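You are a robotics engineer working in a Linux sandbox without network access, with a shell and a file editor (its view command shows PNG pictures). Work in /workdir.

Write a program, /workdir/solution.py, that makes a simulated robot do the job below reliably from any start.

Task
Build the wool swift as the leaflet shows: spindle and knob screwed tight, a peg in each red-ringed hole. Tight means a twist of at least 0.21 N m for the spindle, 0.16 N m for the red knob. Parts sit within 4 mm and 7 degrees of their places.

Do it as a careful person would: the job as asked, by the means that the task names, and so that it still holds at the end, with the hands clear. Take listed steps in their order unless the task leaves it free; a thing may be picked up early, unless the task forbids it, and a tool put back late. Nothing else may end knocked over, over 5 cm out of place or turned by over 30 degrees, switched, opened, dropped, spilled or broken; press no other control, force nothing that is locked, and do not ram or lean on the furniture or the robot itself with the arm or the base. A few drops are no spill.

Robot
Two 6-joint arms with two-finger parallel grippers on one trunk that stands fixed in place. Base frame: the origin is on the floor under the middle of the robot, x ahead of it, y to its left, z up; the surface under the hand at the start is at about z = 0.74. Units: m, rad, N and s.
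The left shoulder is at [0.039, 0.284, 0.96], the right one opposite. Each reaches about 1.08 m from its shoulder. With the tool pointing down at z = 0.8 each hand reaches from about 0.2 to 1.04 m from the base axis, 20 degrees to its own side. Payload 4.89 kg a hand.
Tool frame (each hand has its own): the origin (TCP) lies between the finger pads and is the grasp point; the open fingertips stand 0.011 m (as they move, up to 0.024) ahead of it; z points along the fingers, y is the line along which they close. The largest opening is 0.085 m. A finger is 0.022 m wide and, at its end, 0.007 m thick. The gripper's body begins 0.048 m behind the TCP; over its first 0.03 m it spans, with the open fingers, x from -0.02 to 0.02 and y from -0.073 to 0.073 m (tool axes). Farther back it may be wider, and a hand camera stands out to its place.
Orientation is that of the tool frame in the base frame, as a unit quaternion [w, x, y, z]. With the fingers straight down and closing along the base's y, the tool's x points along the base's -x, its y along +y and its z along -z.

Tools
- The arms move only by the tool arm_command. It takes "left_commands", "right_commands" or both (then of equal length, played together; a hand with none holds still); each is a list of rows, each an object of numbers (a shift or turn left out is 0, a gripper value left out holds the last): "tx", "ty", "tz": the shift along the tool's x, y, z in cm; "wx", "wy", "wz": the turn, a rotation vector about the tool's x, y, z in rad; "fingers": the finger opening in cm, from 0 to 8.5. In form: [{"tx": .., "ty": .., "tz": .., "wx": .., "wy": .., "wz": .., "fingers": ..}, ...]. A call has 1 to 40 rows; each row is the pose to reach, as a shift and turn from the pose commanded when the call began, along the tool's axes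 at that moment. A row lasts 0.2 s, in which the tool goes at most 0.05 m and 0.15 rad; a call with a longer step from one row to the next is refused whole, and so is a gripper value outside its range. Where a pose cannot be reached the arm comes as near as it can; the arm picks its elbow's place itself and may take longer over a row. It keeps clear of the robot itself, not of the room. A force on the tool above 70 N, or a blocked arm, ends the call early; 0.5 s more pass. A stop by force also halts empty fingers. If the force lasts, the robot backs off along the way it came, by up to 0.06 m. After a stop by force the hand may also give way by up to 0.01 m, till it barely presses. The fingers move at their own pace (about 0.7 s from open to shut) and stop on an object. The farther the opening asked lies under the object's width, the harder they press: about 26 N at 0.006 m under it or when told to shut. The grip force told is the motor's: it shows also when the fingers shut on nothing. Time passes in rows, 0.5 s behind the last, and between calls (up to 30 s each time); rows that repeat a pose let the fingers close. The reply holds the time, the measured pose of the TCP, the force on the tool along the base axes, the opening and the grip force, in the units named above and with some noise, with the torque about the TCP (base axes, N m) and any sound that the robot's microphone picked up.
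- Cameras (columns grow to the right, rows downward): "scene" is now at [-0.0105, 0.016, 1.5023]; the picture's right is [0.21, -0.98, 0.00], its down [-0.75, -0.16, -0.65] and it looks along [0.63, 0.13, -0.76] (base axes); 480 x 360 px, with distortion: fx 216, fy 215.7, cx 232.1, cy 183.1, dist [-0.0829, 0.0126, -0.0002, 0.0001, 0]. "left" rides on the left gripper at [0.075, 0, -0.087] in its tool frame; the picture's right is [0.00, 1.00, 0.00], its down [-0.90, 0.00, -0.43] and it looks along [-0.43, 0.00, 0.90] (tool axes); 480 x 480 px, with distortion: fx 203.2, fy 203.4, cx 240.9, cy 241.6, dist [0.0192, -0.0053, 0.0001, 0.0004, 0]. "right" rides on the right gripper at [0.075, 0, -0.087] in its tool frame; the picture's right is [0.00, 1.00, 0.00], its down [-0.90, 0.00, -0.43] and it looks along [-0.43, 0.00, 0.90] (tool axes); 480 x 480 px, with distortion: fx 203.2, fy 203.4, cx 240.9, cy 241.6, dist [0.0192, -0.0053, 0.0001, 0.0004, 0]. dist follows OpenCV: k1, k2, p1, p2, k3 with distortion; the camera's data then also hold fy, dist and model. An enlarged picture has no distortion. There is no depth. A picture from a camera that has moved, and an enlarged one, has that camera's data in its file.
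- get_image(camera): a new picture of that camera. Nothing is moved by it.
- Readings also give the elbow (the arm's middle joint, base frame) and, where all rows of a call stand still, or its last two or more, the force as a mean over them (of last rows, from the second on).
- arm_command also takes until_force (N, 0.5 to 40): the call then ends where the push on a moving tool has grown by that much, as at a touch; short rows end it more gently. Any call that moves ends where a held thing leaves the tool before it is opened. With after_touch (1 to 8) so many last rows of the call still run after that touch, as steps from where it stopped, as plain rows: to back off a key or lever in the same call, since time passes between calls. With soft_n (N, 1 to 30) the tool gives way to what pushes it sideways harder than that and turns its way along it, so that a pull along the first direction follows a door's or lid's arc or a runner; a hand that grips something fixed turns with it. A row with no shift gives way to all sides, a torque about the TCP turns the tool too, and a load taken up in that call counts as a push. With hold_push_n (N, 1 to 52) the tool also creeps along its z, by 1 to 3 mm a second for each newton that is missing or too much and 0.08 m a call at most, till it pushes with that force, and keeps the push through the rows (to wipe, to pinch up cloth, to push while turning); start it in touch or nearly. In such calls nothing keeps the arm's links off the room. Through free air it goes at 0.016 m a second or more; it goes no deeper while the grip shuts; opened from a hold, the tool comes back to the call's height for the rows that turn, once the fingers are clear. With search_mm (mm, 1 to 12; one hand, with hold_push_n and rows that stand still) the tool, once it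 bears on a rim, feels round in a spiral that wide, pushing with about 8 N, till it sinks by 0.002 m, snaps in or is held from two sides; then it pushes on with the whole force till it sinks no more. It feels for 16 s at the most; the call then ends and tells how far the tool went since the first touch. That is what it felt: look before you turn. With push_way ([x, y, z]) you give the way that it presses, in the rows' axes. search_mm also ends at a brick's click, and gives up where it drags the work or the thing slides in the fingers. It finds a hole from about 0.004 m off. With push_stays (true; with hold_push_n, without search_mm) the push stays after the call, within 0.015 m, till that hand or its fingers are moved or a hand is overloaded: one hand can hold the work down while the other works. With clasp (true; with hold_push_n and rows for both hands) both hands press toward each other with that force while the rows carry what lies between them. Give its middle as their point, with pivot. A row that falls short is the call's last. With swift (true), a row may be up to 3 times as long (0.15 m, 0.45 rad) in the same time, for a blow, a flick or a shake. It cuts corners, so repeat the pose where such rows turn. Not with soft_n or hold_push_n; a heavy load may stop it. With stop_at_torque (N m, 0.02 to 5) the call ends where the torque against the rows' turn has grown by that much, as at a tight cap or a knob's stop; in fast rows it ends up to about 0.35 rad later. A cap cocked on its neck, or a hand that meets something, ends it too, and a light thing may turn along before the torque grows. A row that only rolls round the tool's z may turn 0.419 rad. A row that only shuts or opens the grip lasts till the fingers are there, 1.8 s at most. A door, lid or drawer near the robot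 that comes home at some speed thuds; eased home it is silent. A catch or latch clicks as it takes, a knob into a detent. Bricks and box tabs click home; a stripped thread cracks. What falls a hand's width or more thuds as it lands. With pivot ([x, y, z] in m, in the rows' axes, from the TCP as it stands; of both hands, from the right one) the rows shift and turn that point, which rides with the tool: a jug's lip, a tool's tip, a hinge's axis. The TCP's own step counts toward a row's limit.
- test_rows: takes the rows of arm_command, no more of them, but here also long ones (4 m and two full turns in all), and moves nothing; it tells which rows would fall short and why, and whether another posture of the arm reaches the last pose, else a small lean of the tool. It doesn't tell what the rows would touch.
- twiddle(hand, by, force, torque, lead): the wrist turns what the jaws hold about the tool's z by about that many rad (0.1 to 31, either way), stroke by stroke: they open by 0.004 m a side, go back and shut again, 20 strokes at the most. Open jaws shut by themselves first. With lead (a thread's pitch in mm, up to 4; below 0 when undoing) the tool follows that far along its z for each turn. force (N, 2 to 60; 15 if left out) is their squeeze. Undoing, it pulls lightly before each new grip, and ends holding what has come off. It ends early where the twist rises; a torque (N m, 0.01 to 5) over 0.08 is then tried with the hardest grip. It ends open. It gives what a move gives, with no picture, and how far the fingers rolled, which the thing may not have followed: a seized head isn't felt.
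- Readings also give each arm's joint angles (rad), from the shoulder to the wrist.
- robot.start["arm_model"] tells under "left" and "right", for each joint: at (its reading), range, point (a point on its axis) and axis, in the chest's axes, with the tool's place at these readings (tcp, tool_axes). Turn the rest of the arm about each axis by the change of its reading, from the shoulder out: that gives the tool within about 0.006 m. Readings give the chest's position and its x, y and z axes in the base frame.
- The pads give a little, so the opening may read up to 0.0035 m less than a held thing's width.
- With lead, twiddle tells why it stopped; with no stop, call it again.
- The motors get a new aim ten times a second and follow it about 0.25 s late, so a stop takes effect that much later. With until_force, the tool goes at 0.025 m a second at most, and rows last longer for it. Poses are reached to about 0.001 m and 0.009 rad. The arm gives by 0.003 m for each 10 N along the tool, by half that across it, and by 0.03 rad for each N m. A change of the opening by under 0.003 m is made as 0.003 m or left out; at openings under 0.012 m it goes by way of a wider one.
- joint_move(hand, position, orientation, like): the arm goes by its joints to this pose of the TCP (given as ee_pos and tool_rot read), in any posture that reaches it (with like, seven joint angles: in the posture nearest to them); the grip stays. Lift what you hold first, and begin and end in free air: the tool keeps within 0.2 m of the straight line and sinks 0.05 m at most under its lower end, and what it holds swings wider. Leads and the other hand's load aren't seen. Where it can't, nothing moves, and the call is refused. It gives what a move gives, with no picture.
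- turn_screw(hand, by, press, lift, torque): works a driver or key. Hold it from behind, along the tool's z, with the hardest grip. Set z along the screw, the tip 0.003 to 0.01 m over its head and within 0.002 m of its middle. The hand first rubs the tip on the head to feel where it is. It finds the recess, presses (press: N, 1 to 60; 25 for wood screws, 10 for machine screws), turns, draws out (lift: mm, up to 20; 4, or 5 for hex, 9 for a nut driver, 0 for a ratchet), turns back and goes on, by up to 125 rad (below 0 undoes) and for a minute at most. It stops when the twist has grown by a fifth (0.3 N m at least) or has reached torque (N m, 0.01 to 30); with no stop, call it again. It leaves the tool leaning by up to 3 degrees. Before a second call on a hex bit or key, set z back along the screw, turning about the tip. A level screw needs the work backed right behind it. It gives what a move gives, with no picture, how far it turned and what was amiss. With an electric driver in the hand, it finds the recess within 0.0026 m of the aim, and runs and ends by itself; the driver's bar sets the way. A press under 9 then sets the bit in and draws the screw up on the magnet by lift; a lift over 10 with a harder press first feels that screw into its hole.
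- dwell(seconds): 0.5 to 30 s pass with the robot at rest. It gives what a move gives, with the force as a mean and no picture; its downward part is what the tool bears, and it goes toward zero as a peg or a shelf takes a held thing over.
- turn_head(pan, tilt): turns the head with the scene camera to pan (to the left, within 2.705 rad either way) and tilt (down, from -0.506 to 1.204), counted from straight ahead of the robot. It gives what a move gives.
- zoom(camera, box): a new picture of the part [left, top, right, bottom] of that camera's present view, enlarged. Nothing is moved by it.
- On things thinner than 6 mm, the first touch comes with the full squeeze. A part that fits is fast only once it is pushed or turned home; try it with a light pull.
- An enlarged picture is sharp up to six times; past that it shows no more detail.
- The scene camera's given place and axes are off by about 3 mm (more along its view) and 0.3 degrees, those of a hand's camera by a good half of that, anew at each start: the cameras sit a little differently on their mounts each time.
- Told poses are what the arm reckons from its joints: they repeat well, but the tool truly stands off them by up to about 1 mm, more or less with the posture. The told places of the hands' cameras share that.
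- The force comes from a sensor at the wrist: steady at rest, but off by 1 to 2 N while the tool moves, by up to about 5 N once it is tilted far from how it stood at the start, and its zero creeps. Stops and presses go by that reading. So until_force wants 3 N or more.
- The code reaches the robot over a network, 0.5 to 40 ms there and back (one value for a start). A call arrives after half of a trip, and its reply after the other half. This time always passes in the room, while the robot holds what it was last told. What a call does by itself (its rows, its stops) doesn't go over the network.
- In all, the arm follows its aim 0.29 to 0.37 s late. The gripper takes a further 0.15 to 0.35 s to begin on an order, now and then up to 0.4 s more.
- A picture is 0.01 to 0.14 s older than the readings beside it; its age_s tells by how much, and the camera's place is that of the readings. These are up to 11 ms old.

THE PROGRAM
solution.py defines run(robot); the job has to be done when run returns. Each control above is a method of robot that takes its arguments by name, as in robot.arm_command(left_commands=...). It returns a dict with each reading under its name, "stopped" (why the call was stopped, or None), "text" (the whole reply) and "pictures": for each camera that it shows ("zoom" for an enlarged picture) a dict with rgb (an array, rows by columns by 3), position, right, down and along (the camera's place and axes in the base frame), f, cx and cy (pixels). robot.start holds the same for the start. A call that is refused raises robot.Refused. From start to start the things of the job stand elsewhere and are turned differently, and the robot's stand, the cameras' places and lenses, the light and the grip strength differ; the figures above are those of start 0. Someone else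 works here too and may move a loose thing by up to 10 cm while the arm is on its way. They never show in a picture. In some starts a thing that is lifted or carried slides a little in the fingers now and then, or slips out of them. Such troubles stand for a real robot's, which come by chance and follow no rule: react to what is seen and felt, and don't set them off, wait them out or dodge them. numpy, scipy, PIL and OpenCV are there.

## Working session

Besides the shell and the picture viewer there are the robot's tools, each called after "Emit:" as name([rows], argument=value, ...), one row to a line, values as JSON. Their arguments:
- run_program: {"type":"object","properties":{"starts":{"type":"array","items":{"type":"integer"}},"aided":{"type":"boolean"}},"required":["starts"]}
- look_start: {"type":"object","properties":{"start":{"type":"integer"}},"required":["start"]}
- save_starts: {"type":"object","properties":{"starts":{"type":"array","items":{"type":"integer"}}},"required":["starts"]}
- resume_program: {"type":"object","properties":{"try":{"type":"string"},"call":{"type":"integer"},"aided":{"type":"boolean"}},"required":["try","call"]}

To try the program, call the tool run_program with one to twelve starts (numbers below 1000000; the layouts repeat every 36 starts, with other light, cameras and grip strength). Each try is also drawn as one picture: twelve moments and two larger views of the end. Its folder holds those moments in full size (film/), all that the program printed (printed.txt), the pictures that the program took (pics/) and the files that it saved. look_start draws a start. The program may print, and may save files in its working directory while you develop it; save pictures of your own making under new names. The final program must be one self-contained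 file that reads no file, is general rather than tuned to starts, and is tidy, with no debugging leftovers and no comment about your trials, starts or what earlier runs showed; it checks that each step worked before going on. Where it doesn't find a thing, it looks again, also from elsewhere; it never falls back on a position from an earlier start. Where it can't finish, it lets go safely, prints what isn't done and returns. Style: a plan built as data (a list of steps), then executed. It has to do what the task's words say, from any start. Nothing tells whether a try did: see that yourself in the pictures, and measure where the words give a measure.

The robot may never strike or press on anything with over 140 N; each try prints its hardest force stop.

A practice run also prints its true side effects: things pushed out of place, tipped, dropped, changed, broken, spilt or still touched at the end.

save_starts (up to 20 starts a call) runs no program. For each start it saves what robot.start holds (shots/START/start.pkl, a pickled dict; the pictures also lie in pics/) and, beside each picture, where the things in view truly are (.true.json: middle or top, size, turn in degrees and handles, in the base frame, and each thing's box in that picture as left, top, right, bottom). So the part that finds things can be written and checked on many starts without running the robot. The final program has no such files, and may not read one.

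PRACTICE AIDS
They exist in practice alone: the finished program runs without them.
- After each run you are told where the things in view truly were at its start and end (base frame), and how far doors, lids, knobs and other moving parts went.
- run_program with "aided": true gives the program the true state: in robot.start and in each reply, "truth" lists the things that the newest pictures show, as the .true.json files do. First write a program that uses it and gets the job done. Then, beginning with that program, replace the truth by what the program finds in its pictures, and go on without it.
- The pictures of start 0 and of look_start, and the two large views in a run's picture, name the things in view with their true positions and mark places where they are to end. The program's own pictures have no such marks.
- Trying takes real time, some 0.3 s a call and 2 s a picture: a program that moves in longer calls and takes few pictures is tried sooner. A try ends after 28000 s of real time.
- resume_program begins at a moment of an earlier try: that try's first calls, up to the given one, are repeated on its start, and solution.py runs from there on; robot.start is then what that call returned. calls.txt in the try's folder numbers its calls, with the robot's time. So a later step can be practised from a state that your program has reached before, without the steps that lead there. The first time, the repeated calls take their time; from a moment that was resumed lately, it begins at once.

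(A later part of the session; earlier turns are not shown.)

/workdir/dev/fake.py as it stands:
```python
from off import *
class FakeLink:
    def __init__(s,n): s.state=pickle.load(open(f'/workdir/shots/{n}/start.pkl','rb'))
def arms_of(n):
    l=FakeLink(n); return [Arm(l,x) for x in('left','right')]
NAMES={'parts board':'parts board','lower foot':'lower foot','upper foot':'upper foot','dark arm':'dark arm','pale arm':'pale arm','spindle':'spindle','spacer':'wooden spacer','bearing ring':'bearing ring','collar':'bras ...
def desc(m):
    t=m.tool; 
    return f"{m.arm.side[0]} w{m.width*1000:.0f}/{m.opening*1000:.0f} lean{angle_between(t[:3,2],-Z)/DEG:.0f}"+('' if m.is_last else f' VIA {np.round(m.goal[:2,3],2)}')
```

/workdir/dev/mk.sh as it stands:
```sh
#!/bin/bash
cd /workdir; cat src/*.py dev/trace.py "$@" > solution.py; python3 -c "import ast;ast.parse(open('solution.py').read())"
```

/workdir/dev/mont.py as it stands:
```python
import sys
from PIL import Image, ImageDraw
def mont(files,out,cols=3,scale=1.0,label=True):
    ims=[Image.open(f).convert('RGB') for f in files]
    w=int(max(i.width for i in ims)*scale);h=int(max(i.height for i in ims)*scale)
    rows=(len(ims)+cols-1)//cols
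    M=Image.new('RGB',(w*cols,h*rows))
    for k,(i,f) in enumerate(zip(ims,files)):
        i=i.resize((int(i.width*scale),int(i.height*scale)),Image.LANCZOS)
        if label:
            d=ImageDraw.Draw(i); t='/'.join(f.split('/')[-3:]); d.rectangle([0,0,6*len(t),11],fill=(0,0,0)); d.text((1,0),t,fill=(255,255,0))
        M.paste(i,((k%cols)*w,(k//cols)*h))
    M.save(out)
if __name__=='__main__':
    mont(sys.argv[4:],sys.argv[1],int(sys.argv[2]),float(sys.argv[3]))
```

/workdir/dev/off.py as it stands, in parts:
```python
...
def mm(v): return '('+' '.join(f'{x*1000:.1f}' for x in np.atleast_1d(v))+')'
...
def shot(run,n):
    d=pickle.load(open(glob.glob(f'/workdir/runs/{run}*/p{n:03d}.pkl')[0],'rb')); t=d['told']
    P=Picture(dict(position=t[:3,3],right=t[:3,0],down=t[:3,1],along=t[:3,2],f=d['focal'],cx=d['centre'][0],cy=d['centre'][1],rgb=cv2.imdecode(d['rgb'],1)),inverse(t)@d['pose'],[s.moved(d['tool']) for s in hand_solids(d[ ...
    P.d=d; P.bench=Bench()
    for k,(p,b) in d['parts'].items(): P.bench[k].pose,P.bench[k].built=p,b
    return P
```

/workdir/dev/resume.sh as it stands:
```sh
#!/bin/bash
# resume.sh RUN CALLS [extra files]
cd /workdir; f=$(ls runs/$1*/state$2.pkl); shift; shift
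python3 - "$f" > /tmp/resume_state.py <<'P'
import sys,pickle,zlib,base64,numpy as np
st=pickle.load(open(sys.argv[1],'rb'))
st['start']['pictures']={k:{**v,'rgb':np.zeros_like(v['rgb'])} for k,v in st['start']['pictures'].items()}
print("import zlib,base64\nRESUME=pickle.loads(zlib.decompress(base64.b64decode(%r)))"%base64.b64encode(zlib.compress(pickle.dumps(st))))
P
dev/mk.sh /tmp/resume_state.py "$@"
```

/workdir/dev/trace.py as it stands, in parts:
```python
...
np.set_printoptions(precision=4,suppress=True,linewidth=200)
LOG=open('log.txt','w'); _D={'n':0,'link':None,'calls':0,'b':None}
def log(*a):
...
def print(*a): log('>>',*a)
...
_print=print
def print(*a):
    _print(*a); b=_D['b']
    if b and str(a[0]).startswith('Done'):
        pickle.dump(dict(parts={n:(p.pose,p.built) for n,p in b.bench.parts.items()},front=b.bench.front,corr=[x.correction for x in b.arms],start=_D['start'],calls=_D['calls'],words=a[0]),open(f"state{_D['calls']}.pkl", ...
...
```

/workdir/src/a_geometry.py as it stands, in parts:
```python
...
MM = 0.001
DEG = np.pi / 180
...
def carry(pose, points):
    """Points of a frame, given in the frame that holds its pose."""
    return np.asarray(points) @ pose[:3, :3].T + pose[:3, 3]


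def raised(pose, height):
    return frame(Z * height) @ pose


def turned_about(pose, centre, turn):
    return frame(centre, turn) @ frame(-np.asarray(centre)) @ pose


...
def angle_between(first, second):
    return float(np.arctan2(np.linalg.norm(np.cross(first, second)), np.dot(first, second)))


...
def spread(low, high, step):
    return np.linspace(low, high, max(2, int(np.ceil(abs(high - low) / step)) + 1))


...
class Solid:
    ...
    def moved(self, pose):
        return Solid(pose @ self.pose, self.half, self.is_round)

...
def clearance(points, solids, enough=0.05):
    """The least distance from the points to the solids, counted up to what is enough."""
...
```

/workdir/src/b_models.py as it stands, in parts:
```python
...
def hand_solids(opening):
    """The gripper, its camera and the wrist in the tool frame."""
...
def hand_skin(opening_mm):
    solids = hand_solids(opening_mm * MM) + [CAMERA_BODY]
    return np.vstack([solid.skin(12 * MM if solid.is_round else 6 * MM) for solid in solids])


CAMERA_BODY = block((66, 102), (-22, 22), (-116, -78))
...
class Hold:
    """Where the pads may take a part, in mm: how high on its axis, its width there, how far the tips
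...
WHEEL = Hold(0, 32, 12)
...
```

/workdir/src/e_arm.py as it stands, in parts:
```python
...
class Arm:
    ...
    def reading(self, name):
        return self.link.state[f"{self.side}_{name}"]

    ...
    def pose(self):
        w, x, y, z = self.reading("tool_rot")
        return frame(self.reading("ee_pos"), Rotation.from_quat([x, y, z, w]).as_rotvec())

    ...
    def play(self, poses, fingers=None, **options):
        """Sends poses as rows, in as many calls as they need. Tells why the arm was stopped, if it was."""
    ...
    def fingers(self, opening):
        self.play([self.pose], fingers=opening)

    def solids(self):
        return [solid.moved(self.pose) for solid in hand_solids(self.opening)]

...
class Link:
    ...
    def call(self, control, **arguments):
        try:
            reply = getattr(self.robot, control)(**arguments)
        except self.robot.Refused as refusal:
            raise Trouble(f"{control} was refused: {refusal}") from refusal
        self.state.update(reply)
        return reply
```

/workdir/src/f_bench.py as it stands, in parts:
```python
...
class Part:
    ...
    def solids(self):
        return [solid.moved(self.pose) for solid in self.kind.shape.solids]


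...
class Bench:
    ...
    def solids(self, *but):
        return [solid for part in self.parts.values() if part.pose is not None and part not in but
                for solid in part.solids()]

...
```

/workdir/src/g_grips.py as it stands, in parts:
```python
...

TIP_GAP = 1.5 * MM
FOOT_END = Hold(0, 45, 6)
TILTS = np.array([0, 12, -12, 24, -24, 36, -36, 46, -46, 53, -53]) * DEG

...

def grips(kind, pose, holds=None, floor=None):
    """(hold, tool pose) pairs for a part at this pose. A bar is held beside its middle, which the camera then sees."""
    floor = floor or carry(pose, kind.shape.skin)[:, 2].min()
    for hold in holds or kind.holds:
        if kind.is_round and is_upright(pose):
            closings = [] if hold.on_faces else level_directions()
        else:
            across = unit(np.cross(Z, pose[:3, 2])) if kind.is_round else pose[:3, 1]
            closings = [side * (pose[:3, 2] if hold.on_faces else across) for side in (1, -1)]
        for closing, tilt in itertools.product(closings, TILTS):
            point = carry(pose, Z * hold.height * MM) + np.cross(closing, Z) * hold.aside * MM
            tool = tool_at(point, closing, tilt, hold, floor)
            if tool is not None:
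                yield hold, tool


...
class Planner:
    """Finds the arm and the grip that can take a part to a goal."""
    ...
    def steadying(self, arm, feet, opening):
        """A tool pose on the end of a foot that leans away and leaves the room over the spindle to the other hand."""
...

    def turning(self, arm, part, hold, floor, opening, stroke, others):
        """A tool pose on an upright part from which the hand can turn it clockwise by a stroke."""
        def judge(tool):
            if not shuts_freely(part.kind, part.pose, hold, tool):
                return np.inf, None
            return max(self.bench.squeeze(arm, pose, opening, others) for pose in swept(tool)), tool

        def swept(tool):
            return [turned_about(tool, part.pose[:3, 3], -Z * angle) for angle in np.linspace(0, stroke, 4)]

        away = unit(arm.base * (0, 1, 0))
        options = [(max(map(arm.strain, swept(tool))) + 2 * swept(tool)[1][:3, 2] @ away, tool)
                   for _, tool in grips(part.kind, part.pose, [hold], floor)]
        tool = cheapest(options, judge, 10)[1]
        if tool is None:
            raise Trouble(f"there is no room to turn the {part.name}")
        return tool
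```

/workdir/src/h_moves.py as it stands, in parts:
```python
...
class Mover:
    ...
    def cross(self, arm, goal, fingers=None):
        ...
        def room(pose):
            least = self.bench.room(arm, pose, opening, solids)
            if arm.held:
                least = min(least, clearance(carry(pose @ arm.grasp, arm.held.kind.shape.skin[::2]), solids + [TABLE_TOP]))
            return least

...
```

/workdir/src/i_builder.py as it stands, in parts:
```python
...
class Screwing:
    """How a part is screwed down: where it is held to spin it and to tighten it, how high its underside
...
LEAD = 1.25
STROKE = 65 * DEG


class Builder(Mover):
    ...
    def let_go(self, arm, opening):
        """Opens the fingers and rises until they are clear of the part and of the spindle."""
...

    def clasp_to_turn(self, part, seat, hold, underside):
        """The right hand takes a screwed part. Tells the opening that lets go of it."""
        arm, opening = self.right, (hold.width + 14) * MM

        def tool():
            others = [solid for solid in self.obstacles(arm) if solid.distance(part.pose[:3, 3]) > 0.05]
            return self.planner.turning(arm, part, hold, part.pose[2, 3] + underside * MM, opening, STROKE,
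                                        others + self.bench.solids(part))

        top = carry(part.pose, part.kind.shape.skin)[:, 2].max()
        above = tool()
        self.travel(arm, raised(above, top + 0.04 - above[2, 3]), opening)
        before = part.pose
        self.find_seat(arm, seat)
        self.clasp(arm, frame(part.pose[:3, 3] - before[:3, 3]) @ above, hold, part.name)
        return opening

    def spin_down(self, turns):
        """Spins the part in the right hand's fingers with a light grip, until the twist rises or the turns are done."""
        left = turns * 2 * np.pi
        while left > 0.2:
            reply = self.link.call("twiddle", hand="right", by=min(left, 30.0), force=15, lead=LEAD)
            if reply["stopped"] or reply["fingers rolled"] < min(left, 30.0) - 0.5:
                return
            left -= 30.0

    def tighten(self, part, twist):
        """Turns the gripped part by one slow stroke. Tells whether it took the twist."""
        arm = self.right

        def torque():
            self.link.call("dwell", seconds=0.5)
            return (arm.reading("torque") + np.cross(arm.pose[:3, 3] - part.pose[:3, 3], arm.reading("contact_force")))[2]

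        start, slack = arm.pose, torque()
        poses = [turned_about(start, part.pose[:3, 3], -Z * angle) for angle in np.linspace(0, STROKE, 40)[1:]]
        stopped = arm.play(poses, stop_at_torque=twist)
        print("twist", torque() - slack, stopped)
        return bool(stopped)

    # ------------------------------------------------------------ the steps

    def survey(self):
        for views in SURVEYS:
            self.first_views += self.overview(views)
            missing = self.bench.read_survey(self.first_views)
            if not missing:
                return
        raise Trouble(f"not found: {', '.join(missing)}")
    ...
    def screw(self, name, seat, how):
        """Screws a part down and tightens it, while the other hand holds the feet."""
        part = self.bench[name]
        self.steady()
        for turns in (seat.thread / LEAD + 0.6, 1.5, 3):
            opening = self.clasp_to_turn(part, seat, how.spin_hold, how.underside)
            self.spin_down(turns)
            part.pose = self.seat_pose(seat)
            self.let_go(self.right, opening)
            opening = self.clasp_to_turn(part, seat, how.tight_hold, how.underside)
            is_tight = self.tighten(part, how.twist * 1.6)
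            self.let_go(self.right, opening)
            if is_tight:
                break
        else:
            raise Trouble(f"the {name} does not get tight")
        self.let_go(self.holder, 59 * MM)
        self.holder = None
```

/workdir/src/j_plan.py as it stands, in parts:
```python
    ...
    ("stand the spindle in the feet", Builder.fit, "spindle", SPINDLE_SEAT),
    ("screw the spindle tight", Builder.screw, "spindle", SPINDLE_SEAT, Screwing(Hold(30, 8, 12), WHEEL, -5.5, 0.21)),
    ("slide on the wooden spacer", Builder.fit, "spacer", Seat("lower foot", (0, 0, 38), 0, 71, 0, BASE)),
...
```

Emit:
resume_program(try="020_start1", call=47, aided=true)

```text
start 1: the program ran to its end; ended at 280 s after 58 calls; force stops 0; side effects: swift cross is still touched; picture: runs/021_start1/film.png
truly, at the start (base frame, m): lower foot middle [0.813, 0.265, 0.753], turned -166.0 degrees; upper foot middle [0.719, 0.091, 0.753], turned -34.0 degrees; wooden spacer middle [0.669, -0.144, 0.775], turned -90.0 degrees; bearing ring middle [0.638, -0.082, 0.768], turned -90.0 degrees; dark arm middle [0.878, 0.43, 0.749], turned 9.0 degrees; pale arm middle [0.822, 0.638, 0.749], turned 5.0 degrees; brass collar middle [0.589, -0.145, 0.768], turned -90.0 degrees; peg middle [0.848, -0.081, 0.798], turned -90.0 degrees; peg middle [0.849, -0.141, 0.798], turned -90.0 degrees; peg middle [0.793, -0.081, 0.798], turned -90.0 degrees; peg middle [0.794, -0.141, 0.798], turned -90.0 degrees; spindle middle [0.842, -0.254, 0.753], turned -178.0 degrees; red knob middle [0.734, -0.146, 0.776], turned -90.0 degrees; parts board middle [0.713, -0.112, 0.752], turned -90.0 degrees
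truly, at the end (base frame, m): lower foot middle [0.501, 0.131, 0.753], turned 135.0 degrees; upper foot middle [0.501, 0.131, 0.753], turned 45.0 degrees; wooden spacer middle [0.669, -0.144, 0.775], turned -90.0 degrees; bearing ring middle [0.638, -0.082, 0.768], turned -90.0 degrees; dark arm middle [0.878, 0.43, 0.749], turned 9.0 degrees; pale arm middle [0.822, 0.638, 0.749], turned 5.0 degrees; brass collar middle [0.589, -0.145, 0.768], turned -90.0 degrees; peg middle [0.848, -0.081, 0.798], turned -90.0 degrees; peg middle [0.849, -0.141, 0.798], turned -90.0 degrees; peg middle [0.793, -0.081, 0.798], turned -90.0 degrees; peg middle [0.794, -0.141, 0.798], turned -90.0 degrees; spindle middle [0.501, 0.131, 0.805], turned -78.0 degrees; red knob middle [0.734, -0.146, 0.776], turned -90.0 degrees; parts board middle [0.713, -0.112, 0.752], turned -90.0 degrees
<run_path>.Trouble: there is no room to turn the spindle
```

```bash
cd /workdir; cat runs/021_start1/log.txt; cd runs/021_start1; python3 ../../dev/mont.py /tmp/a.png 4 0.45 $(ls ov*.jpg | tail -12)
```

```text
[47 0s]   plan upper foot l w45/61 lean0 yaw-34 [0.717 0.091 0.753] 
[50 141s]   track ov001 upper foot OK 0.99/94 (2.9 -0.6 0.1) (-0.1) err(1.3 -0.4 0.0) yaw0.2 
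[50 141s]   plan upper foot l w45/61 lean0 yaw-34 [0.72  0.091 0.753] 
[52 146s]   feel l 4 free (-0.0 -0.1 -0.5) F [-0.1, -0.3, 0.4]
[53 146s]   track ov002 upper foot OK 1.00/72 (0.1 0.1 0.2) (-0.0) err(1.3 -0.3 0.0) yaw0.1 
[54 148s]   shut l (44.7) 24.9
[57 155s]   grasp ov003 upper foot 1.00/60 (1.2 -2.0 -0.2) (-0.0 0.1 0.1) err(1.5 -0.9 0.2) yaw-0.3 tilt1
[57 155s]   track ov003 lower foot OK 0.98/53 (-0.5 -0.4 -0.0) (0.1) err(1.7 -1.8 0.0) yaw-0.1 
[60 159s]   settle 3 (-0.5 -0.0 -0.3) (0.1 0.3 0.3)
[61 161s]   feel l 4 hit (0.4 0.5 15.1) F [-0.1, -0.3, -1.5]
[62 162s]   feel l 8 hit (0.3 0.7 14.6) F [-0.2, -0.4, -1.6]
[64 164s]   grasp ov004 upper foot 1.00/59 (-0.1 -0.1 -0.2) (0.0 0.2 -0.0) err(0.8 -1.1 0.0) yaw-0.4
[64 164s]   track ov004 lower foot OK 0.98/62 (0.2 0.2 0.1) (0.3) err(1.9 -1.6 0.0) yaw0.1 
[66 168s]   settle 2 (0.2 0.1 0.3) (0.1 -0.0 -0.1)
[67 169s]   feel l 4 hit (-0.1 -0.0 14.6) F [-0.5, -0.3, -1.5]
[68 172s]   feel l 8 hit (0.5 0.3 4.3) F [-0.7, -0.2, -1.4]
[71 175s]   track ov005 lower foot OK 1.00/48 (-0.1 1.0 -0.0) (0.1) err(0.8 -0.5 0.0) yaw0.2 
[71 175s]   track ov005 upper foot OK 0.91/52 (0.5 -0.4 0.3) (-0.1) err(1.3 -0.9 0.0) yaw0.1 
[71 175s] >> Done: lay the upper foot across it.
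[71 175s]   plan spindle r w8/24 lean46 yaw2 [ 0.865 -0.25   0.757] 
[74 189s]   track ov006 spindle OK 0.64/136 (0.6 -3.1 -0.1) (-0.3) err(-1.4 -0.0 -0.5) tilt100 
[74 189s]   plan spindle r w8/24 lean46 yaw2 [ 0.865 -0.253  0.757] 
[76 194s]   feel r 4 free (0.3 -0.1 0.5) F [0.0, 0.5, -2.8]
[77 194s]   track ov007 spindle OK 0.94/97 (-1.9 0.0 -0.3) (0.1) err(-3.3 -0.1 -0.5) tilt100 
[78 195s]   shut r (8.0) 24.9
[81 205s]   grasp ov008 spindle 0.78/40 (-2.2 0.7 0.3) (-0.0 1.1 -0.0) err(0.7 -2.2 0.1)
[81 205s]   track ov008 upper foot OK 1.00/54 (0.1 -1.2 -0.0) (0.0) err(0.9 -1.7 0.0) yaw0.2 
[84 209s]   settle 3 (0.2 0.1 0.4) (-0.1 -0.3 -0.1)
[85 212s]   feel r 4 hit (0.2 -0.1 4.3) F [-0.1, 4.0, -1.5]
[88 216s]   track ov009 upper foot OK 0.74/36 (0.1 0.3 0.1) (0.2) err(0.9 -1.4 0.0) yaw0.4 
[88 216s]   track ov009 spindle OK 0.76/123 (-0.2 0.4 -0.3) (0.0) err(0.6 -1.1 0.5) 
[88 216s] >> Done: stand the spindle in the feet.
[91 231s]   track ov010 lower foot OK 0.87/198 (1.4 1.6 -0.5) (-0.2) err(2.3 0.3 0.0) yaw0.3 
[95 238s]   settle 3 (-0.5 -0.6 0.5) (-0.3 0.0 0.2)
[96 240s]   feel l 4 free (-0.0 0.1 0.2) F [0.0, -0.3, 0.1]
[97 242s]   shut l (45.2) 24.5
[99 250s]   track ov011 upper foot OK 0.75/109 (-1.2 -1.3 -0.2) (-0.2) err(1.1 -1.0 0.0) yaw0.0 
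[101 254s]   feel r 4 free (-0.1 0.2 0.2) F [0.2, 1.6, -0.5]
[102 256s]   shut r (8.0) 24.8
[103 277s]   STOP twiddle it turns too hard, or the strokes slip, at about 0.43 N m
[103 277s]   twiddle 30.0 fingers rolled: 0.436 | strokes: 3 | stopped: it turns too hard, or the strokes slip, at about 0.43 N m z 0.8228
[105 280s] CRASH Traceback (most recent call last):
    try: _run(robot)
    skill(builder, *arguments)
    opening = self.clasp_to_turn(part, seat, how.tight_hold, how.underside)
    above = tool()
    return self.planner.turning(arm, part, hold, part.pose[2, 3] + underside * MM, opening, STROKE,
                                others + self.bench.solids(part))
    raise Trouble(f"there is no room to turn the {part.name}")
<run_path>.Trouble: there is no room to turn the spindle
```

View /tmp/a.png

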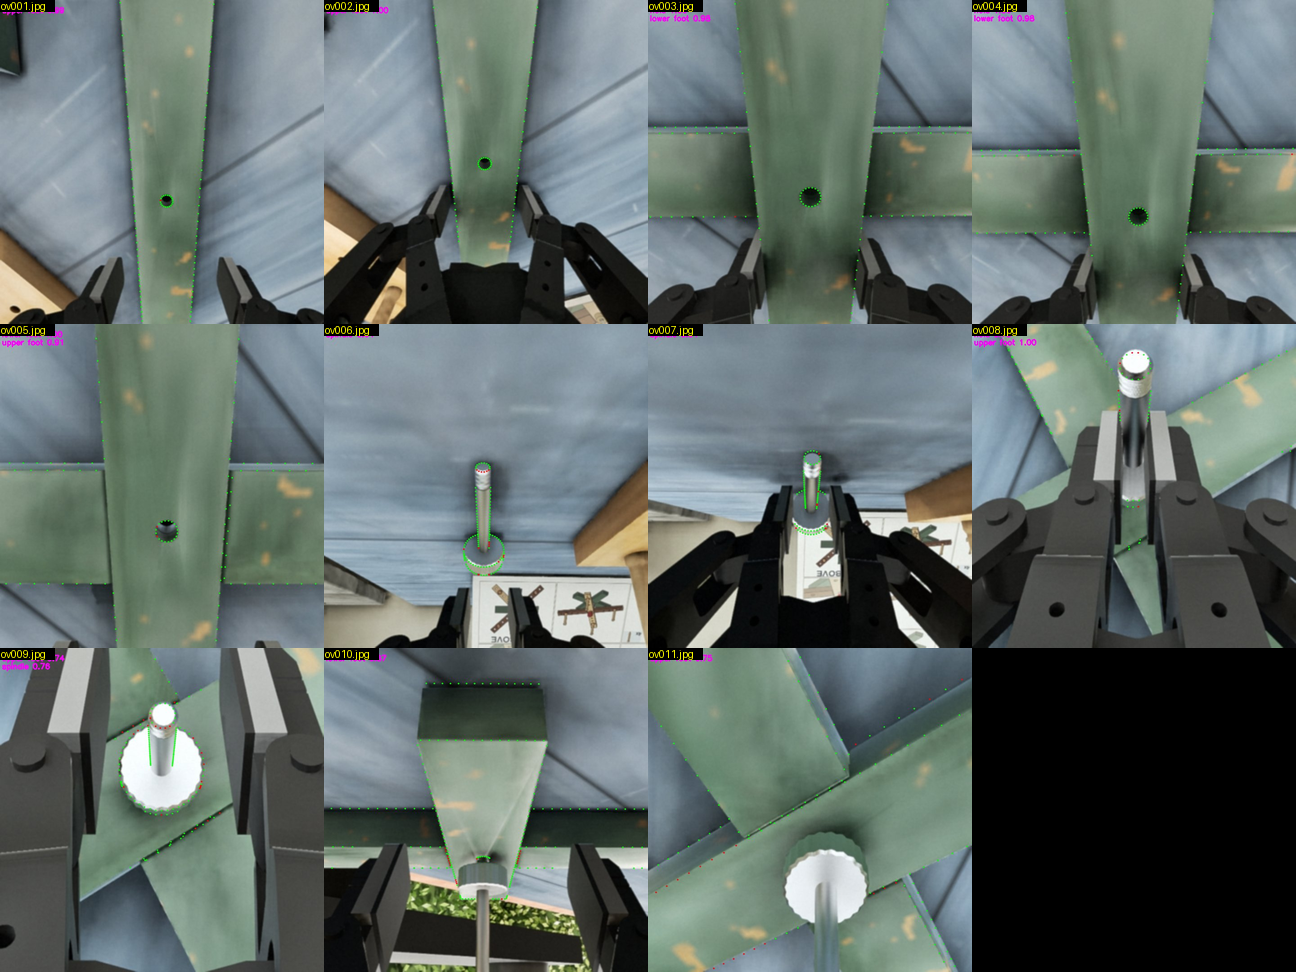

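```bash
cd /workdir && cat > dev/m14.py <<'E'
from fake import *
P=shot('021',11); b=P.bench; arms=arms_of(1); L,R=arms; Pl=Planner(b,arms)
lt=shot('021',10); 
print('right tool lean',angle_between(P.d['tool'][:3,2],-Z)/DEG)
part=b['spindle']; print(mm(part.pose[:3,3])); part.pose=raised(part.pose,-0.0075)
lt=Pl.steadying(L,[b['lower foot'],b['upper foot']],0.059); print('left',mm(lt[:3,3]),lt[:3,2])
left=[s.moved(lt) for s in hand_solids(0.045)+[CAMERA_BODY]]
from collections import Counter
C=Counter()
for _,tool in grips(part.kind,part.pose,[WHEEL],part.pose[2,3]-0.0055):
    lean=round(angle_between(tool[:3,2],-Z)/DEG)
    sw=[turned_about(tool,part.pose[:3,3],-Z*a) for a in np.linspace(0,STROKE,4)]
    own=part.solids()
    C[(lean,'strain',np.isfinite(max(map(R.strain,sw))),'shut',round(clearance(carry(tool,hand_skin(34)),own)*1000,1),'room',round(min(b.room(R,p,0.046,b.solids(part)) for p in sw)*1000),'left',round(min(b.room(R,p,0.046,left) for p in sw)*100))]+=1
for k,v in sorted(C.items()): print(k,v)
E
cd dev && python3 m14.py
```

```text
right tool lean 24.066494672087362
(502.3 132.2 780.5)
left (583.0 213.7 765.8) [-0.4334 -0.4373 -0.788 ]
(0, 'strain', np.False_, 'shut', -3.7, 'room', -1000, 'left', -100) 5
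(0, 'strain', np.True_, 'shut', -3.7, 'room', 5, 'left', 2) 3
(0, 'strain', np.True_, 'shut', -3.7, 'room', 5, 'left', 3) 16
(12, 'strain', np.False_, 'shut', -2.1, 'room', -1000, 'left', -100) 4
(12, 'strain', np.False_, 'shut', -2.0, 'room', -1000, 'left', -100) 2
(12, 'strain', np.False_, 'shut', -1.6, 'room', -1000, 'left', -100) 1
(12, 'strain', np.False_, 'shut', -1.5, 'room', -1000, 'left', -100) 4
(12, 'strain', np.True_, 'shut', -2.1, 'room', 5, 'left', 3) 4
(12, 'strain', np.True_, 'shut', -2.0, 'room', 5, 'left', 0) 1
(12, 'strain', np.True_, 'shut', -2.0, 'room', 5, 'left', 3) 5
(12, 'strain', np.True_, 'shut', -1.9, 'room', 5, 'left', 1) 1
(12, 'strain', np.True_, 'shut', -1.9, 'room', 5, 'left', 3) 3
(12, 'strain', np.True_, 'shut', -1.8, 'room', 5, 'left', 3) 6
(12, 'strain', np.True_, 'shut', -1.7, 'room', 5, 'left', 3) 6
(12, 'strain', np.True_, 'shut', -1.6, 'room', 5, 'left', 3) 7
(12, 'strain', np.True_, 'shut', -1.5, 'room', 5, 'left', 3) 4
```

```bash
cd /workdir && python3 - <<'E'
p='src/g_grips.py'; s=open(p).read()
s=s.replace("def grips(kind, pose, holds=None, floor=None):","def grips(kind, pose, holds=None, floor=None, tilts=TILTS):")
s=s.replace("itertools.product(closings, TILTS)","itertools.product(closings, tilts)")
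s=s.replace("def turning(self, arm, part, hold, floor, opening, stroke, others):","def turning(self, arm, part, hold, floor, tilts, opening, others):")
s=s.replace("np.linspace(0, stroke, 4)","np.linspace(0, STROKE, 4)")
s=s.replace("grips(part.kind, part.pose, [hold], floor)]","grips(part.kind, part.pose, [hold], floor, tilts)]")
s=s.replace("TIP_GAP = 1.5 * MM\n","TIP_GAP = 1.5 * MM\nSTROKE = 85 * DEG\n")
open(p,'w').write(s)
p='src/i_builder.py'; s=open(p).read()
s=s.replace("STROKE = 65 * DEG\n","")
s=s.replace("def clasp_to_turn(self, part, seat, hold, underside):","def clasp_to_turn(self, part, seat, hold, underside, tilts):")
s=s.replace("part.pose[2, 3] + underside * MM, opening, STROKE,","part.pose[2, 3] + underside * MM, tilts, opening,")
s=s.replace("how.spin_hold, how.underside)","how.spin_hold, how.underside, TILTS[:1])")
s=s.replace("how.tight_hold, how.underside)","how.tight_hold, how.underside, TILTS[:5])")
open(p,'w').write(s)
p='src/j_plan.py'; s=open(p).read()
s=s.replace("Screwing(Hold(30, 8, 12), WHEEL, -5.5, 0.21)","Screwing(Hold(30, 8, 12), Hold(1.5, 32, 12), -6, 0.21)")
open(p,'w').write(s)
p='dev/trace.py'; s=open(p).read()
s=s.replace("""_D={'n':0,""","""T0=time.time(); _D={'n':0,""")
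s=s.replace("""    _print(*a); b=_D['b']
""","""    _print(*a,f'(wall {time.time()-T0:.0f} cpu {time.process_time():.0f})' if str(a[0]).startswith('Done') else ''); b=_D['b']
""")
open(p,'w').write(s)
E
dev/resume.sh 021 88
```

```text
(no output)
```

Emit:
resume_program(try="021_start1", call=88, aided=true)

```text
start 1: the program ran to its end; ended at 539 s after 74 calls; force stops 0; side effects: swift cross is still touched; picture: runs/022_start1/film.png
truly, at the start (base frame, m): lower foot middle [0.813, 0.265, 0.753], turned -166.0 degrees; upper foot middle [0.719, 0.091, 0.753], turned -34.0 degrees; wooden spacer middle [0.669, -0.144, 0.775], turned -90.0 degrees; bearing ring middle [0.638, -0.082, 0.768], turned -90.0 degrees; dark arm middle [0.878, 0.43, 0.749], turned 9.0 degrees; pale arm middle [0.822, 0.638, 0.749], turned 5.0 degrees; brass collar middle [0.589, -0.145, 0.768], turned -90.0 degrees; peg middle [0.848, -0.081, 0.798], turned -90.0 degrees; peg middle [0.849, -0.141, 0.798], turned -90.0 degrees; peg middle [0.793, -0.081, 0.798], turned -90.0 degrees; peg middle [0.794, -0.141, 0.798], turned -90.0 degrees; spindle middle [0.842, -0.254, 0.753], turned -178.0 degrees; red knob middle [0.734, -0.146, 0.776], turned -90.0 degrees; parts board middle [0.713, -0.112, 0.752], turned -90.0 degrees
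truly, at the end (base frame, m): lower foot middle [0.5, 0.132, 0.753], turned 134.0 degrees; upper foot middle [0.5, 0.132, 0.753], turned 45.0 degrees; wooden spacer middle [0.669, -0.144, 0.775], turned -90.0 degrees; bearing ring middle [0.638, -0.082, 0.768], turned -90.0 degrees; dark arm middle [0.878, 0.43, 0.749], turned 9.0 degrees; pale arm middle [0.822, 0.638, 0.749], turned 5.0 degrees; brass collar middle [0.589, -0.145, 0.768], turned -90.0 degrees; peg middle [0.848, -0.081, 0.798], turned -90.0 degrees; peg middle [0.849, -0.141, 0.798], turned -90.0 degrees; peg middle [0.793, -0.081, 0.798], turned -90.0 degrees; peg middle [0.794, -0.141, 0.798], turned -90.0 degrees; spindle middle [0.5, 0.132, 0.798], turned -77.0 degrees; red knob middle [0.734, -0.146, 0.776], turned -90.0 degrees; parts board middle [0.713, -0.112, 0.752], turned -90.0 degrees
<run_path>.Trouble: the spindle does not get tight
```

```bash
cd /workdir; cat runs/022*/log.txt
```

```text
[91 231s]   track ov001 lower foot OK 0.90/199 (1.7 1.5 -0.6) (-0.1) err(2.6 0.1 0.0) yaw0.3 
[94 238s]   feel l 4 free (-0.3 0.1 0.0) F [0.0, -0.3, -0.1]
[95 240s]   shut l (45.2) 24.9
[97 247s]   track ov002 upper foot OK 0.81/112 (-1.9 -0.6 0.2) (-0.5) err(0.8 -0.5 0.0) yaw-0.2 
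[100 251s]   settle 3 (-0.1 0.2 0.1) (-0.2 0.4 -0.0)
[101 254s]   feel r 4 free (-0.2 0.3 0.3) F [0.5, -0.3, -0.2]
[102 256s]   shut r (8.0) 24.5
[103 320s]   twiddle 30.0 fingers rolled: 19.199 | strokes: 7 z 0.818
[108 334s]   track ov003 upper foot OK 0.88/115 (0.8 -0.6 -0.2) (0.0) err(0.5 -1.1 0.0) yaw-0.2 
[111 339s]   settle 3 (0.2 -0.0 0.1) (-0.1 -0.0 -0.1)
[112 342s]   feel r 4 free (0.3 0.0 -0.0) F [0.4, 2.3, 0.2]
[113 344s]   shut r (31.5) 24.6
[116 354s] >> twist -0.19518202696373324 None 
[120 365s]   track ov004 upper foot OK 0.96/113 (0.4 0.3 -0.0) (0.3) err(1.0 0.2 0.0) yaw0.2 
[122 368s]   settle 2 (0.1 0.3 0.5) (0.1 -0.1 -0.0)
[123 370s]   feel r 4 free (0.0 -0.3 0.1) F [0.1, 0.4, 0.0]
[124 372s]   shut r (8.0) 24.6
[125 403s]   twiddle 9.4 fingers rolled: 9.425 | strokes: 4 z 0.8129
[130 416s]   track ov005 upper foot OK 0.94/115 (0.1 -0.6 -0.2) (-0.3) err(1.0 -0.4 0.0) yaw-0.1 
[133 421s]   settle 3 (0.4 0.7 -0.1) (0.4 0.0 0.1)
[134 424s]   feel r 4 free (0.3 -0.1 -0.1) F [0.5, 1.6, -0.4]
[135 426s]   shut r (32.0) 24.8
[138 436s] >> twist -0.11383475876419902 None 
[142 446s]   track ov006 upper foot OK 0.97/115 (0.0 0.6 -0.1) (0.3) err(1.1 0.2 0.0) yaw0.2 
[145 450s]   settle 3 (-0.2 -0.0 -0.3) (0.1 0.1 0.2)
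[146 453s]   feel r 4 free (0.1 1.0 -0.4) F [0.1, 0.2, 0.1]
[147 454s]   shut r (8.0) 24.9
[148 503s]   STOP twiddle it turns too hard, or the strokes slip, at about 0.10 N m
[148 503s]   twiddle 18.8 fingers rolled: 6.737 | strokes: 7 | stopped: it turns too hard, or the strokes slip, at about 0.10 N m z 0.8141
[152 512s]   track ov007 upper foot OK 0.77/115 (-0.6 -0.2 -0.5) (-0.9) err(0.5 -1.0 0.0) yaw-0.7 
[155 517s]   settle 3 (0.5 0.7 0.2) (0.2 0.1 -0.2)
[156 519s]   feel r 4 free (-0.1 0.2 0.1) F [0.8, 1.7, -0.6]
[157 522s]   shut r (31.5) 24.9
[160 535s] >> twist 0.2965685083917584 None 
[162 539s] CRASH Traceback (most recent call last):
    try: _run(robot)
    skill(builder, *arguments)
    raise Trouble(f"the {name} does not get tight")
<run_path>.Trouble: the spindle does not get tight
```

```bash
cd /workdir && python3 - <<'E'
p='src/i_builder.py'; s=open(p).read()
a=s.index("    def spin_down(self, turns):"); b=s.index("    # ------------------------------------------------------------ the steps")
s=s[:a]+'''    def spin_down(self, turns):
        """Spins the part in the right hand's fingers with a light grip, until the twist rises or the turns
        are done. Tells the turns that are left."""
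        while turns > 0.05:
            reply = self.link.call("twiddle", hand="right", by=min(turns * 2 * np.pi, 30.0), force=15, lead=LEAD)
            turns -= reply["fingers rolled"] / (2 * np.pi)
            if reply["stopped"] or reply["fingers rolled"] < 0.1:
                break
        return turns

    def tighten(self, part, twist):
        """Turns the gripped part by one stroke in small steps. Tells whether it took the twist."""
        arm, centre = self.right, part.pose[:3, 3]
        start, felt = arm.pose, []
        for angle in spread(0, STROKE, 3 * DEG):
            arm.play([turned_about(start, centre, -Z * angle)] * 3)
            felt.append((arm.moment(centre), -self.holder.moment(centre)))
            print("twist", round(angle / DEG), np.round(felt[-1], 2), np.round(arm.reading("contact_force"), 1), np.round(self.holder.reading("contact_force"), 1))
            if felt[-1][1] > 0.33 or felt[-1][0] - min(each[0] for each in felt[-6:]) > 0.45:
                return True
        return False

'''+s[b:]
s=s.replace('''        for turns in (seat.thread / LEAD + 0.6, 1.5, 3):
''','''        turns = seat.thread / LEAD + 0.5
        for _ in range(3):
''').replace("            self.spin_down(turns)\n","            turns = max(self.spin_down(turns), 2)\n")
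s=s.replace("""            self.let_go(self.right, opening)
            if is_tight:""","""            self.right.fingers(opening); self.link.call("dwell", seconds=0.5); print("open", self.right.moment(part.pose[:3, 3]), -self.holder.moment(part.pose[:3, 3]))
            self.let_go(self.right, opening)
            if is_tight:""")
open(p,'w').write(s)
p='src/e_arm.py'; s=open(p).read()
s=s.replace('''    def solids(self):
        return [solid.moved(self.pose) for solid in hand_solids''','''    def moment(self, centre):
        """The torque that the hand feels about the vertical through a point."""
        return float((self.reading("torque") + np.cross(self.pose[:3, 3] - centre, self.reading("contact_force")))[2])

    def solids(self):
        return [solid.moved(self.pose) for solid in hand_solids''')
open(p,'w').write(s)
E
cat > /tmp/until.py <<'E'
E
dev/resume.sh 021 88
```

```text
(no output)
```

Emit:
resume_program(try="021_start1", call=88, aided=true)

```text
start 1: the program ran to its end; ended at 652 s after 110 calls; force stops 0; side effects: swift lower is still touched; picture: runs/023_start1/film.png
truly, at the start (base frame, m): lower foot middle [0.813, 0.265, 0.753], turned -166.0 degrees; upper foot middle [0.719, 0.091, 0.753], turned -34.0 degrees; wooden spacer middle [0.669, -0.144, 0.775], turned -90.0 degrees; bearing ring middle [0.638, -0.082, 0.768], turned -90.0 degrees; dark arm middle [0.878, 0.43, 0.749], turned 9.0 degrees; pale arm middle [0.822, 0.638, 0.749], turned 5.0 degrees; brass collar middle [0.589, -0.145, 0.768], turned -90.0 degrees; peg middle [0.848, -0.081, 0.798], turned -90.0 degrees; peg middle [0.849, -0.141, 0.798], turned -90.0 degrees; peg middle [0.793, -0.081, 0.798], turned -90.0 degrees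; peg middle [0.794, -0.141, 0.798], turned -90.0 degrees; spindle middle [0.842, -0.254, 0.753], turned -178.0 degrees; red knob middle [0.734, -0.146, 0.776], turned -90.0 degrees; parts board middle [0.713, -0.112, 0.752], turned -90.0 degrees
truly, at the end (base frame, m): lower foot middle [0.495, 0.131, 0.753], turned 134.0 degrees; upper foot middle [0.495, 0.131, 0.753], turned 44.0 degrees; bearing ring middle [0.495, 0.131, 0.806], turned -71.0 degrees; dark arm middle [0.501, 0.133, 0.895], turned 1.0 degrees; pale arm middle [0.822, 0.638, 0.749], turned 5.0 degrees; brass collar middle [0.589, -0.145, 0.768], turned -90.0 degrees; peg middle [0.848, -0.081, 0.798], turned -90.0 degrees; peg middle [0.849, -0.141, 0.798], turned -90.0 degrees; peg middle [0.793, -0.081, 0.798], turned -90.0 degrees; peg middle [0.794, -0.141, 0.798], turned -90.0 degrees; red knob middle [0.734, -0.146, 0.776], turned -90.0 degrees; parts board middle [0.713, -0.112, 0.752], turned -90.0 degrees; sieve plate middle [0.66, -0.83, 0.752], turned -90.0 degrees; lavender basket middle [0.72, -0.745, 0.775], turned -90.0 degrees
<run_path>.Trouble: the dark arm is not seen in the fingers
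```

```bash
cd /workdir; cat runs/023*/log.txt | cut -c1-170
```

```text
[91 231s]   track ov001 lower foot OK 0.89/199 (1.7 1.8 -0.5) (-0.2) err(2.7 0.4 0.0) yaw0.3 
[95 238s]   settle 3 (0.2 0.4 0.2) (-0.4 -0.1 -0.0)
[96 240s]   feel l 4 free (-0.4 0.1 -0.8) F [-0.4, -0.1, 0.0]
[97 242s]   shut l (45.2) 24.6
[99 249s]   track ov002 upper foot OK 0.67/110 (-1.9 -0.3 0.3) (-0.4) err(0.8 0.1 0.0) yaw-0.1 
[101 254s]   feel r 4 free (0.1 0.0 0.0) F [0.4, 0.0, -0.2]
[102 255s]   shut r (8.0) 25.1
[103 320s]   twiddle 30.0 fingers rolled: 16.057 | strokes: 8 z 0.8175
[104 381s]   twiddle 24.8 fingers rolled: 12.566 | strokes: 7 z 0.8158
[105 449s]   STOP twiddle it turns too hard, or the strokes slip, at about 0.11 N m
[105 449s]   twiddle 12.2 fingers rolled: 9.442 | strokes: 8 | stopped: it turns too hard, or the strokes slip, at about 0.11 N m z 0.815
[109 458s]   track ov003 upper foot OK 0.91/115 (0.2 -0.5 -0.4) (-0.5) err(1.0 -0.4 0.0) yaw-0.7 
[111 463s]   feel r 4 free (-0.1 0.0 0.3) F [0.4, 2.1, -0.4]
[112 464s]   shut r (31.5) 24.5
[113 465s] >> twist 0 [ 0.08 -0.08] [ 0.1  1.4 -0.2] [0.7 0.1 0.1] 
[114 467s] >> twist 3 [0.26 0.12] [-0.3  1.6  0.6] [0.9 0.8 0.2] 
[115 468s] >> twist 6 [0.34 0.35] [-1.5  1.3 -0.1] [ 1.4 -0.1  0.1] 
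[117 470s] >> open 0.11628542662728422 0.031862014120689244 
[121 478s] >> Done: screw the spindle tight. (wall 369 cpu 2)
[121 478s]   plan spacer r w38/54 lean0 yaw15 [ 0.667 -0.142  0.775] 
[124 492s]   track ov004 spacer OK 0.99/104 (1.6 -1.7 1.7) (0.0) err(-0.6 0.0 0.0) 
[124 492s]   plan spacer r w38/54 lean0 yaw15 [ 0.668 -0.144  0.775] 
[126 498s]   feel r 4 free (0.1 0.1 0.1) F [0.4, 0.2, 0.0]
[127 498s]   track ov005 spacer OK 0.98/104 (0.0 0.2 1.6) (0.0) err(-0.6 0.2 0.0) 
[128 500s]   shut r (38.0) 24.2
[131 506s]   grasp ov006 spacer 0.86/81 (-0.3 -0.7 -0.7) (-0.1 0.0 -0.0) err(0.1 -0.4 1.4)
[131 506s]   track ov006 lower foot OK 0.76/231 (-0.1 0.9 -0.5) (0.1) err(0.8 0.5 0.0) yaw0.4 
[133 517s]   feel r 4 hit (0.3 -0.3 4.7) F [0.5, -0.1, 0.9]
[136 520s]   track ov007 lower foot OK 0.85/140 (0.0 -0.0 0.4) (0.1) err(0.9 0.5 0.0) yaw0.6 
[136 520s]   track ov007 spacer OK 0.95/93 (-0.0 -0.3 1.1) (0.0) err(-0.2 0.1 -0.0) 
[136 520s] >> Done: slide on the wooden spacer. (wall 414 cpu 4)
[136 520s]   plan bearing ring l w42/58 lean0 yaw-30 [ 0.636 -0.081  0.768] 
[139 535s]   track ov008 bearing ring OK 0.94/94 (2.4 -1.8 1.8) (0.0) err(0.7 -0.3 0.5) 
[139 535s]   plan bearing ring l w42/58 lean0 yaw-30 [ 0.639 -0.082  0.768] 
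[141 540s]   feel l 4 free (0.3 -0.4 0.0) F [-0.6, -0.8, 0.4]
[142 540s]   track ov009 bearing ring OK 0.98/94 (-0.1 0.0 1.4) (0.0) err(0.5 -0.3 0.5) 
[143 542s]   shut l (40.8) 24.2
[146 549s]   grasp ov010 bearing ring 0.65/67 0.80/67 (-0.1 -0.6 -3.3) (-0.0 0.5 -0.0) err(-0.4 -0.3 1.6)
[146 549s]   track ov010 lower foot OK 0.87/133 (0.7 -0.6 0.1) (0.1) err(1.5 -0.1 0.0) yaw0.7 
[148 552s]   feel l 4 hit (0.1 -0.0 53.2) F [-1.3, -0.7, 0.7]
[149 553s]   feel l 8 hit (-0.4 0.2 52.5) F [-1.6, -0.7, 0.3]
[151 555s]   grasp ov011 bearing ring 0.81/67 (-0.2 0.3 0.0) (-0.0 -0.3 0.0) err(0.2 -0.1 1.3) tilt1
[151 555s]   track ov011 lower foot OK 0.87/132 (0.1 0.2 0.1) (-0.0) err(1.6 0.0 0.0) yaw0.7 
[154 559s]   settle 3 (-0.5 -0.2 0.2) (-0.0 0.2 -0.1)
[155 561s]   feel l 4 hit (0.0 0.3 53.0) F [-1.2, -1.0, 0.6]
[156 562s]   feel l 8 hit (-0.1 0.3 52.9) F [-1.2, -0.9, 0.3]
[157 566s]   STOP arm_command stopped in row 1 (left hand): it sank and bears again, or is held from two sides; the commanded pose is now the measured one
[159 568s]   grasp ov012 bearing ring 0.82/67 (-0.0 -0.3 0.0) (0.0 0.1 -0.0) err(0.2 -0.4 2.1)
[159 568s]   track ov012 lower foot OK 0.88/126 (0.0 -0.2 0.1) (-0.0) err(1.6 -0.1 0.0) yaw0.7 
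[162 573s]   settle 3 (0.4 -0.3 0.2) (0.4 0.0 0.5)
[163 574s]   feel l 4 hit (-0.5 -0.2 52.7) F [-0.6, -0.7, -0.1]
[164 577s]   feel l 8 hit (-0.1 -0.1 42.5) F [-0.8, -0.8, 0.7]
[165 583s]   STOP arm_command stopped in row 1 (left hand): it sank and bears again, or is held from two sides; the commanded pose is now the measured one
[168 587s]   track ov013 lower foot OK 0.73/138 (0.1 -0.3 -0.2) (-0.1) err(0.7 -0.4 0.0) yaw0.6 
[168 587s]   track ov013 bearing ring OK 0.97/84 (-0.8 -0.0 1.6) (0.0) err(-0.2 -0.6 0.5) 
[168 587s] >> Done: slide on the bearing ring. (wall 501 cpu 7)
[168 587s]   plan dark arm l w36/52 lean0 yaw9 [0.881 0.429 0.749] 
[170 592s]   track ov014 dark arm OK 0.96/133 (-1.9 -0.7 0.4) (-0.0) err(0.8 -1.5 0.0) yaw0.3 
[170 592s]   plan dark arm l w36/52 lean0 yaw9 [0.879 0.429 0.749] 
[172 597s]   feel l 4 free (-0.1 0.3 0.5) F [-0.6, -1.5, 0.5]
[173 597s]   track ov015 dark arm OK 0.92/116 (0.3 -0.2 0.4) (-0.0) err(1.1 -1.6 0.0) yaw0.3 
[174 599s]   shut l (36.0) 25.0
[177 606s]   grasp ov016 dark arm 0.97/71 (0.2 -0.8 -0.1) (0.1 0.5 0.2) err(1.5 -1.1 -0.5) yaw0.3
[177 606s]   track ov016 lower foot OK 0.73/142 (-0.6 0.0 0.1) (0.1) err(0.1 -0.4 0.0) yaw0.6 
[180 611s]   settle 3 (-0.3 0.7 0.3) (0.1 0.2 0.3)
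[181 614s]   feel l 4 hit (0.5 0.7 32.9) F [-0.4, -1.3, -1.3]
[182 615s]   feel l 8 hit (0.8 0.8 32.2) F [-0.4, -1.2, -1.3]
[184 617s]   grasp ov017 dark arm 0.71/72 0.70/70 (-0.7 -0.1 -1.8) (-0.0 3.1 -0.2) err(1.1 -0.9 -0.4) yaw-0.3 tilt3
[184 617s]   track ov017 lower foot OK 0.75/140 (-0.2 -0.2 0.2) (-0.0) err(-0.1 -0.6 0.0) yaw0.6 
[187 622s]   settle 3 (0.5 0.4 0.0) (0.2 0.3 -0.1)
[188 624s]   feel l 4 hit (-0.4 0.2 43.5) F [-0.5, -1.2, -1.3]
[189 625s]   feel l 8 hit (0.1 0.2 40.7) F [-0.6, -0.7, -1.6]
[190 633s]   STOP arm_command stopped in row 1 (left hand): it sank and bears again, or is held from two sides; the commanded pose is now the measured one
[192 635s]   grasp ov018 dark arm 0.27/75 0.64/83 (-3.2 1.0 -0.1) (0.1 6.0 0.5) err(3.4 -0.2 -4.6) yaw-0.3 tilt8
[192 635s]   track ov018 lower foot OK 0.72/130 (-4.4 -0.9 0.3) (0.0) err(-0.5 -1.5 0.0) yaw0.7 
[194 639s]   feel l 4 hit (0.6 -0.5 39.9) F [-0.9, -0.9, 0.4]
[195 642s]   feel l 8 hit (0.7 0.9 21.0) F [1.2, 0.1, -1.8]
[196 649s]   STOP arm_command stopped in row 1 (left hand): it sank and bears again, or is held from two sides; the commanded pose is now the measured one
[198 652s]   grasp ov019 dark arm 0.22/68 0.25/72 (0.0 0.0 0.0) (0.0 0.0 0.0) err(-4.0 0.5 -20.8) yaw-0.6 tilt32
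[198 652s] CRASH Traceback (most recent call last):
    try: _run(robot)
    skill(builder, *arguments)
    self.insert(arm, seat, turn)
    self.find_seat(arm, seat)
    self.check_grasp(arm, picture)
    try: g(s,arm,picture)
    raise Trouble(f"the {part.name} is not seen in the fingers")
<run_path>.Trouble: the dark arm is not seen in the fingers
```

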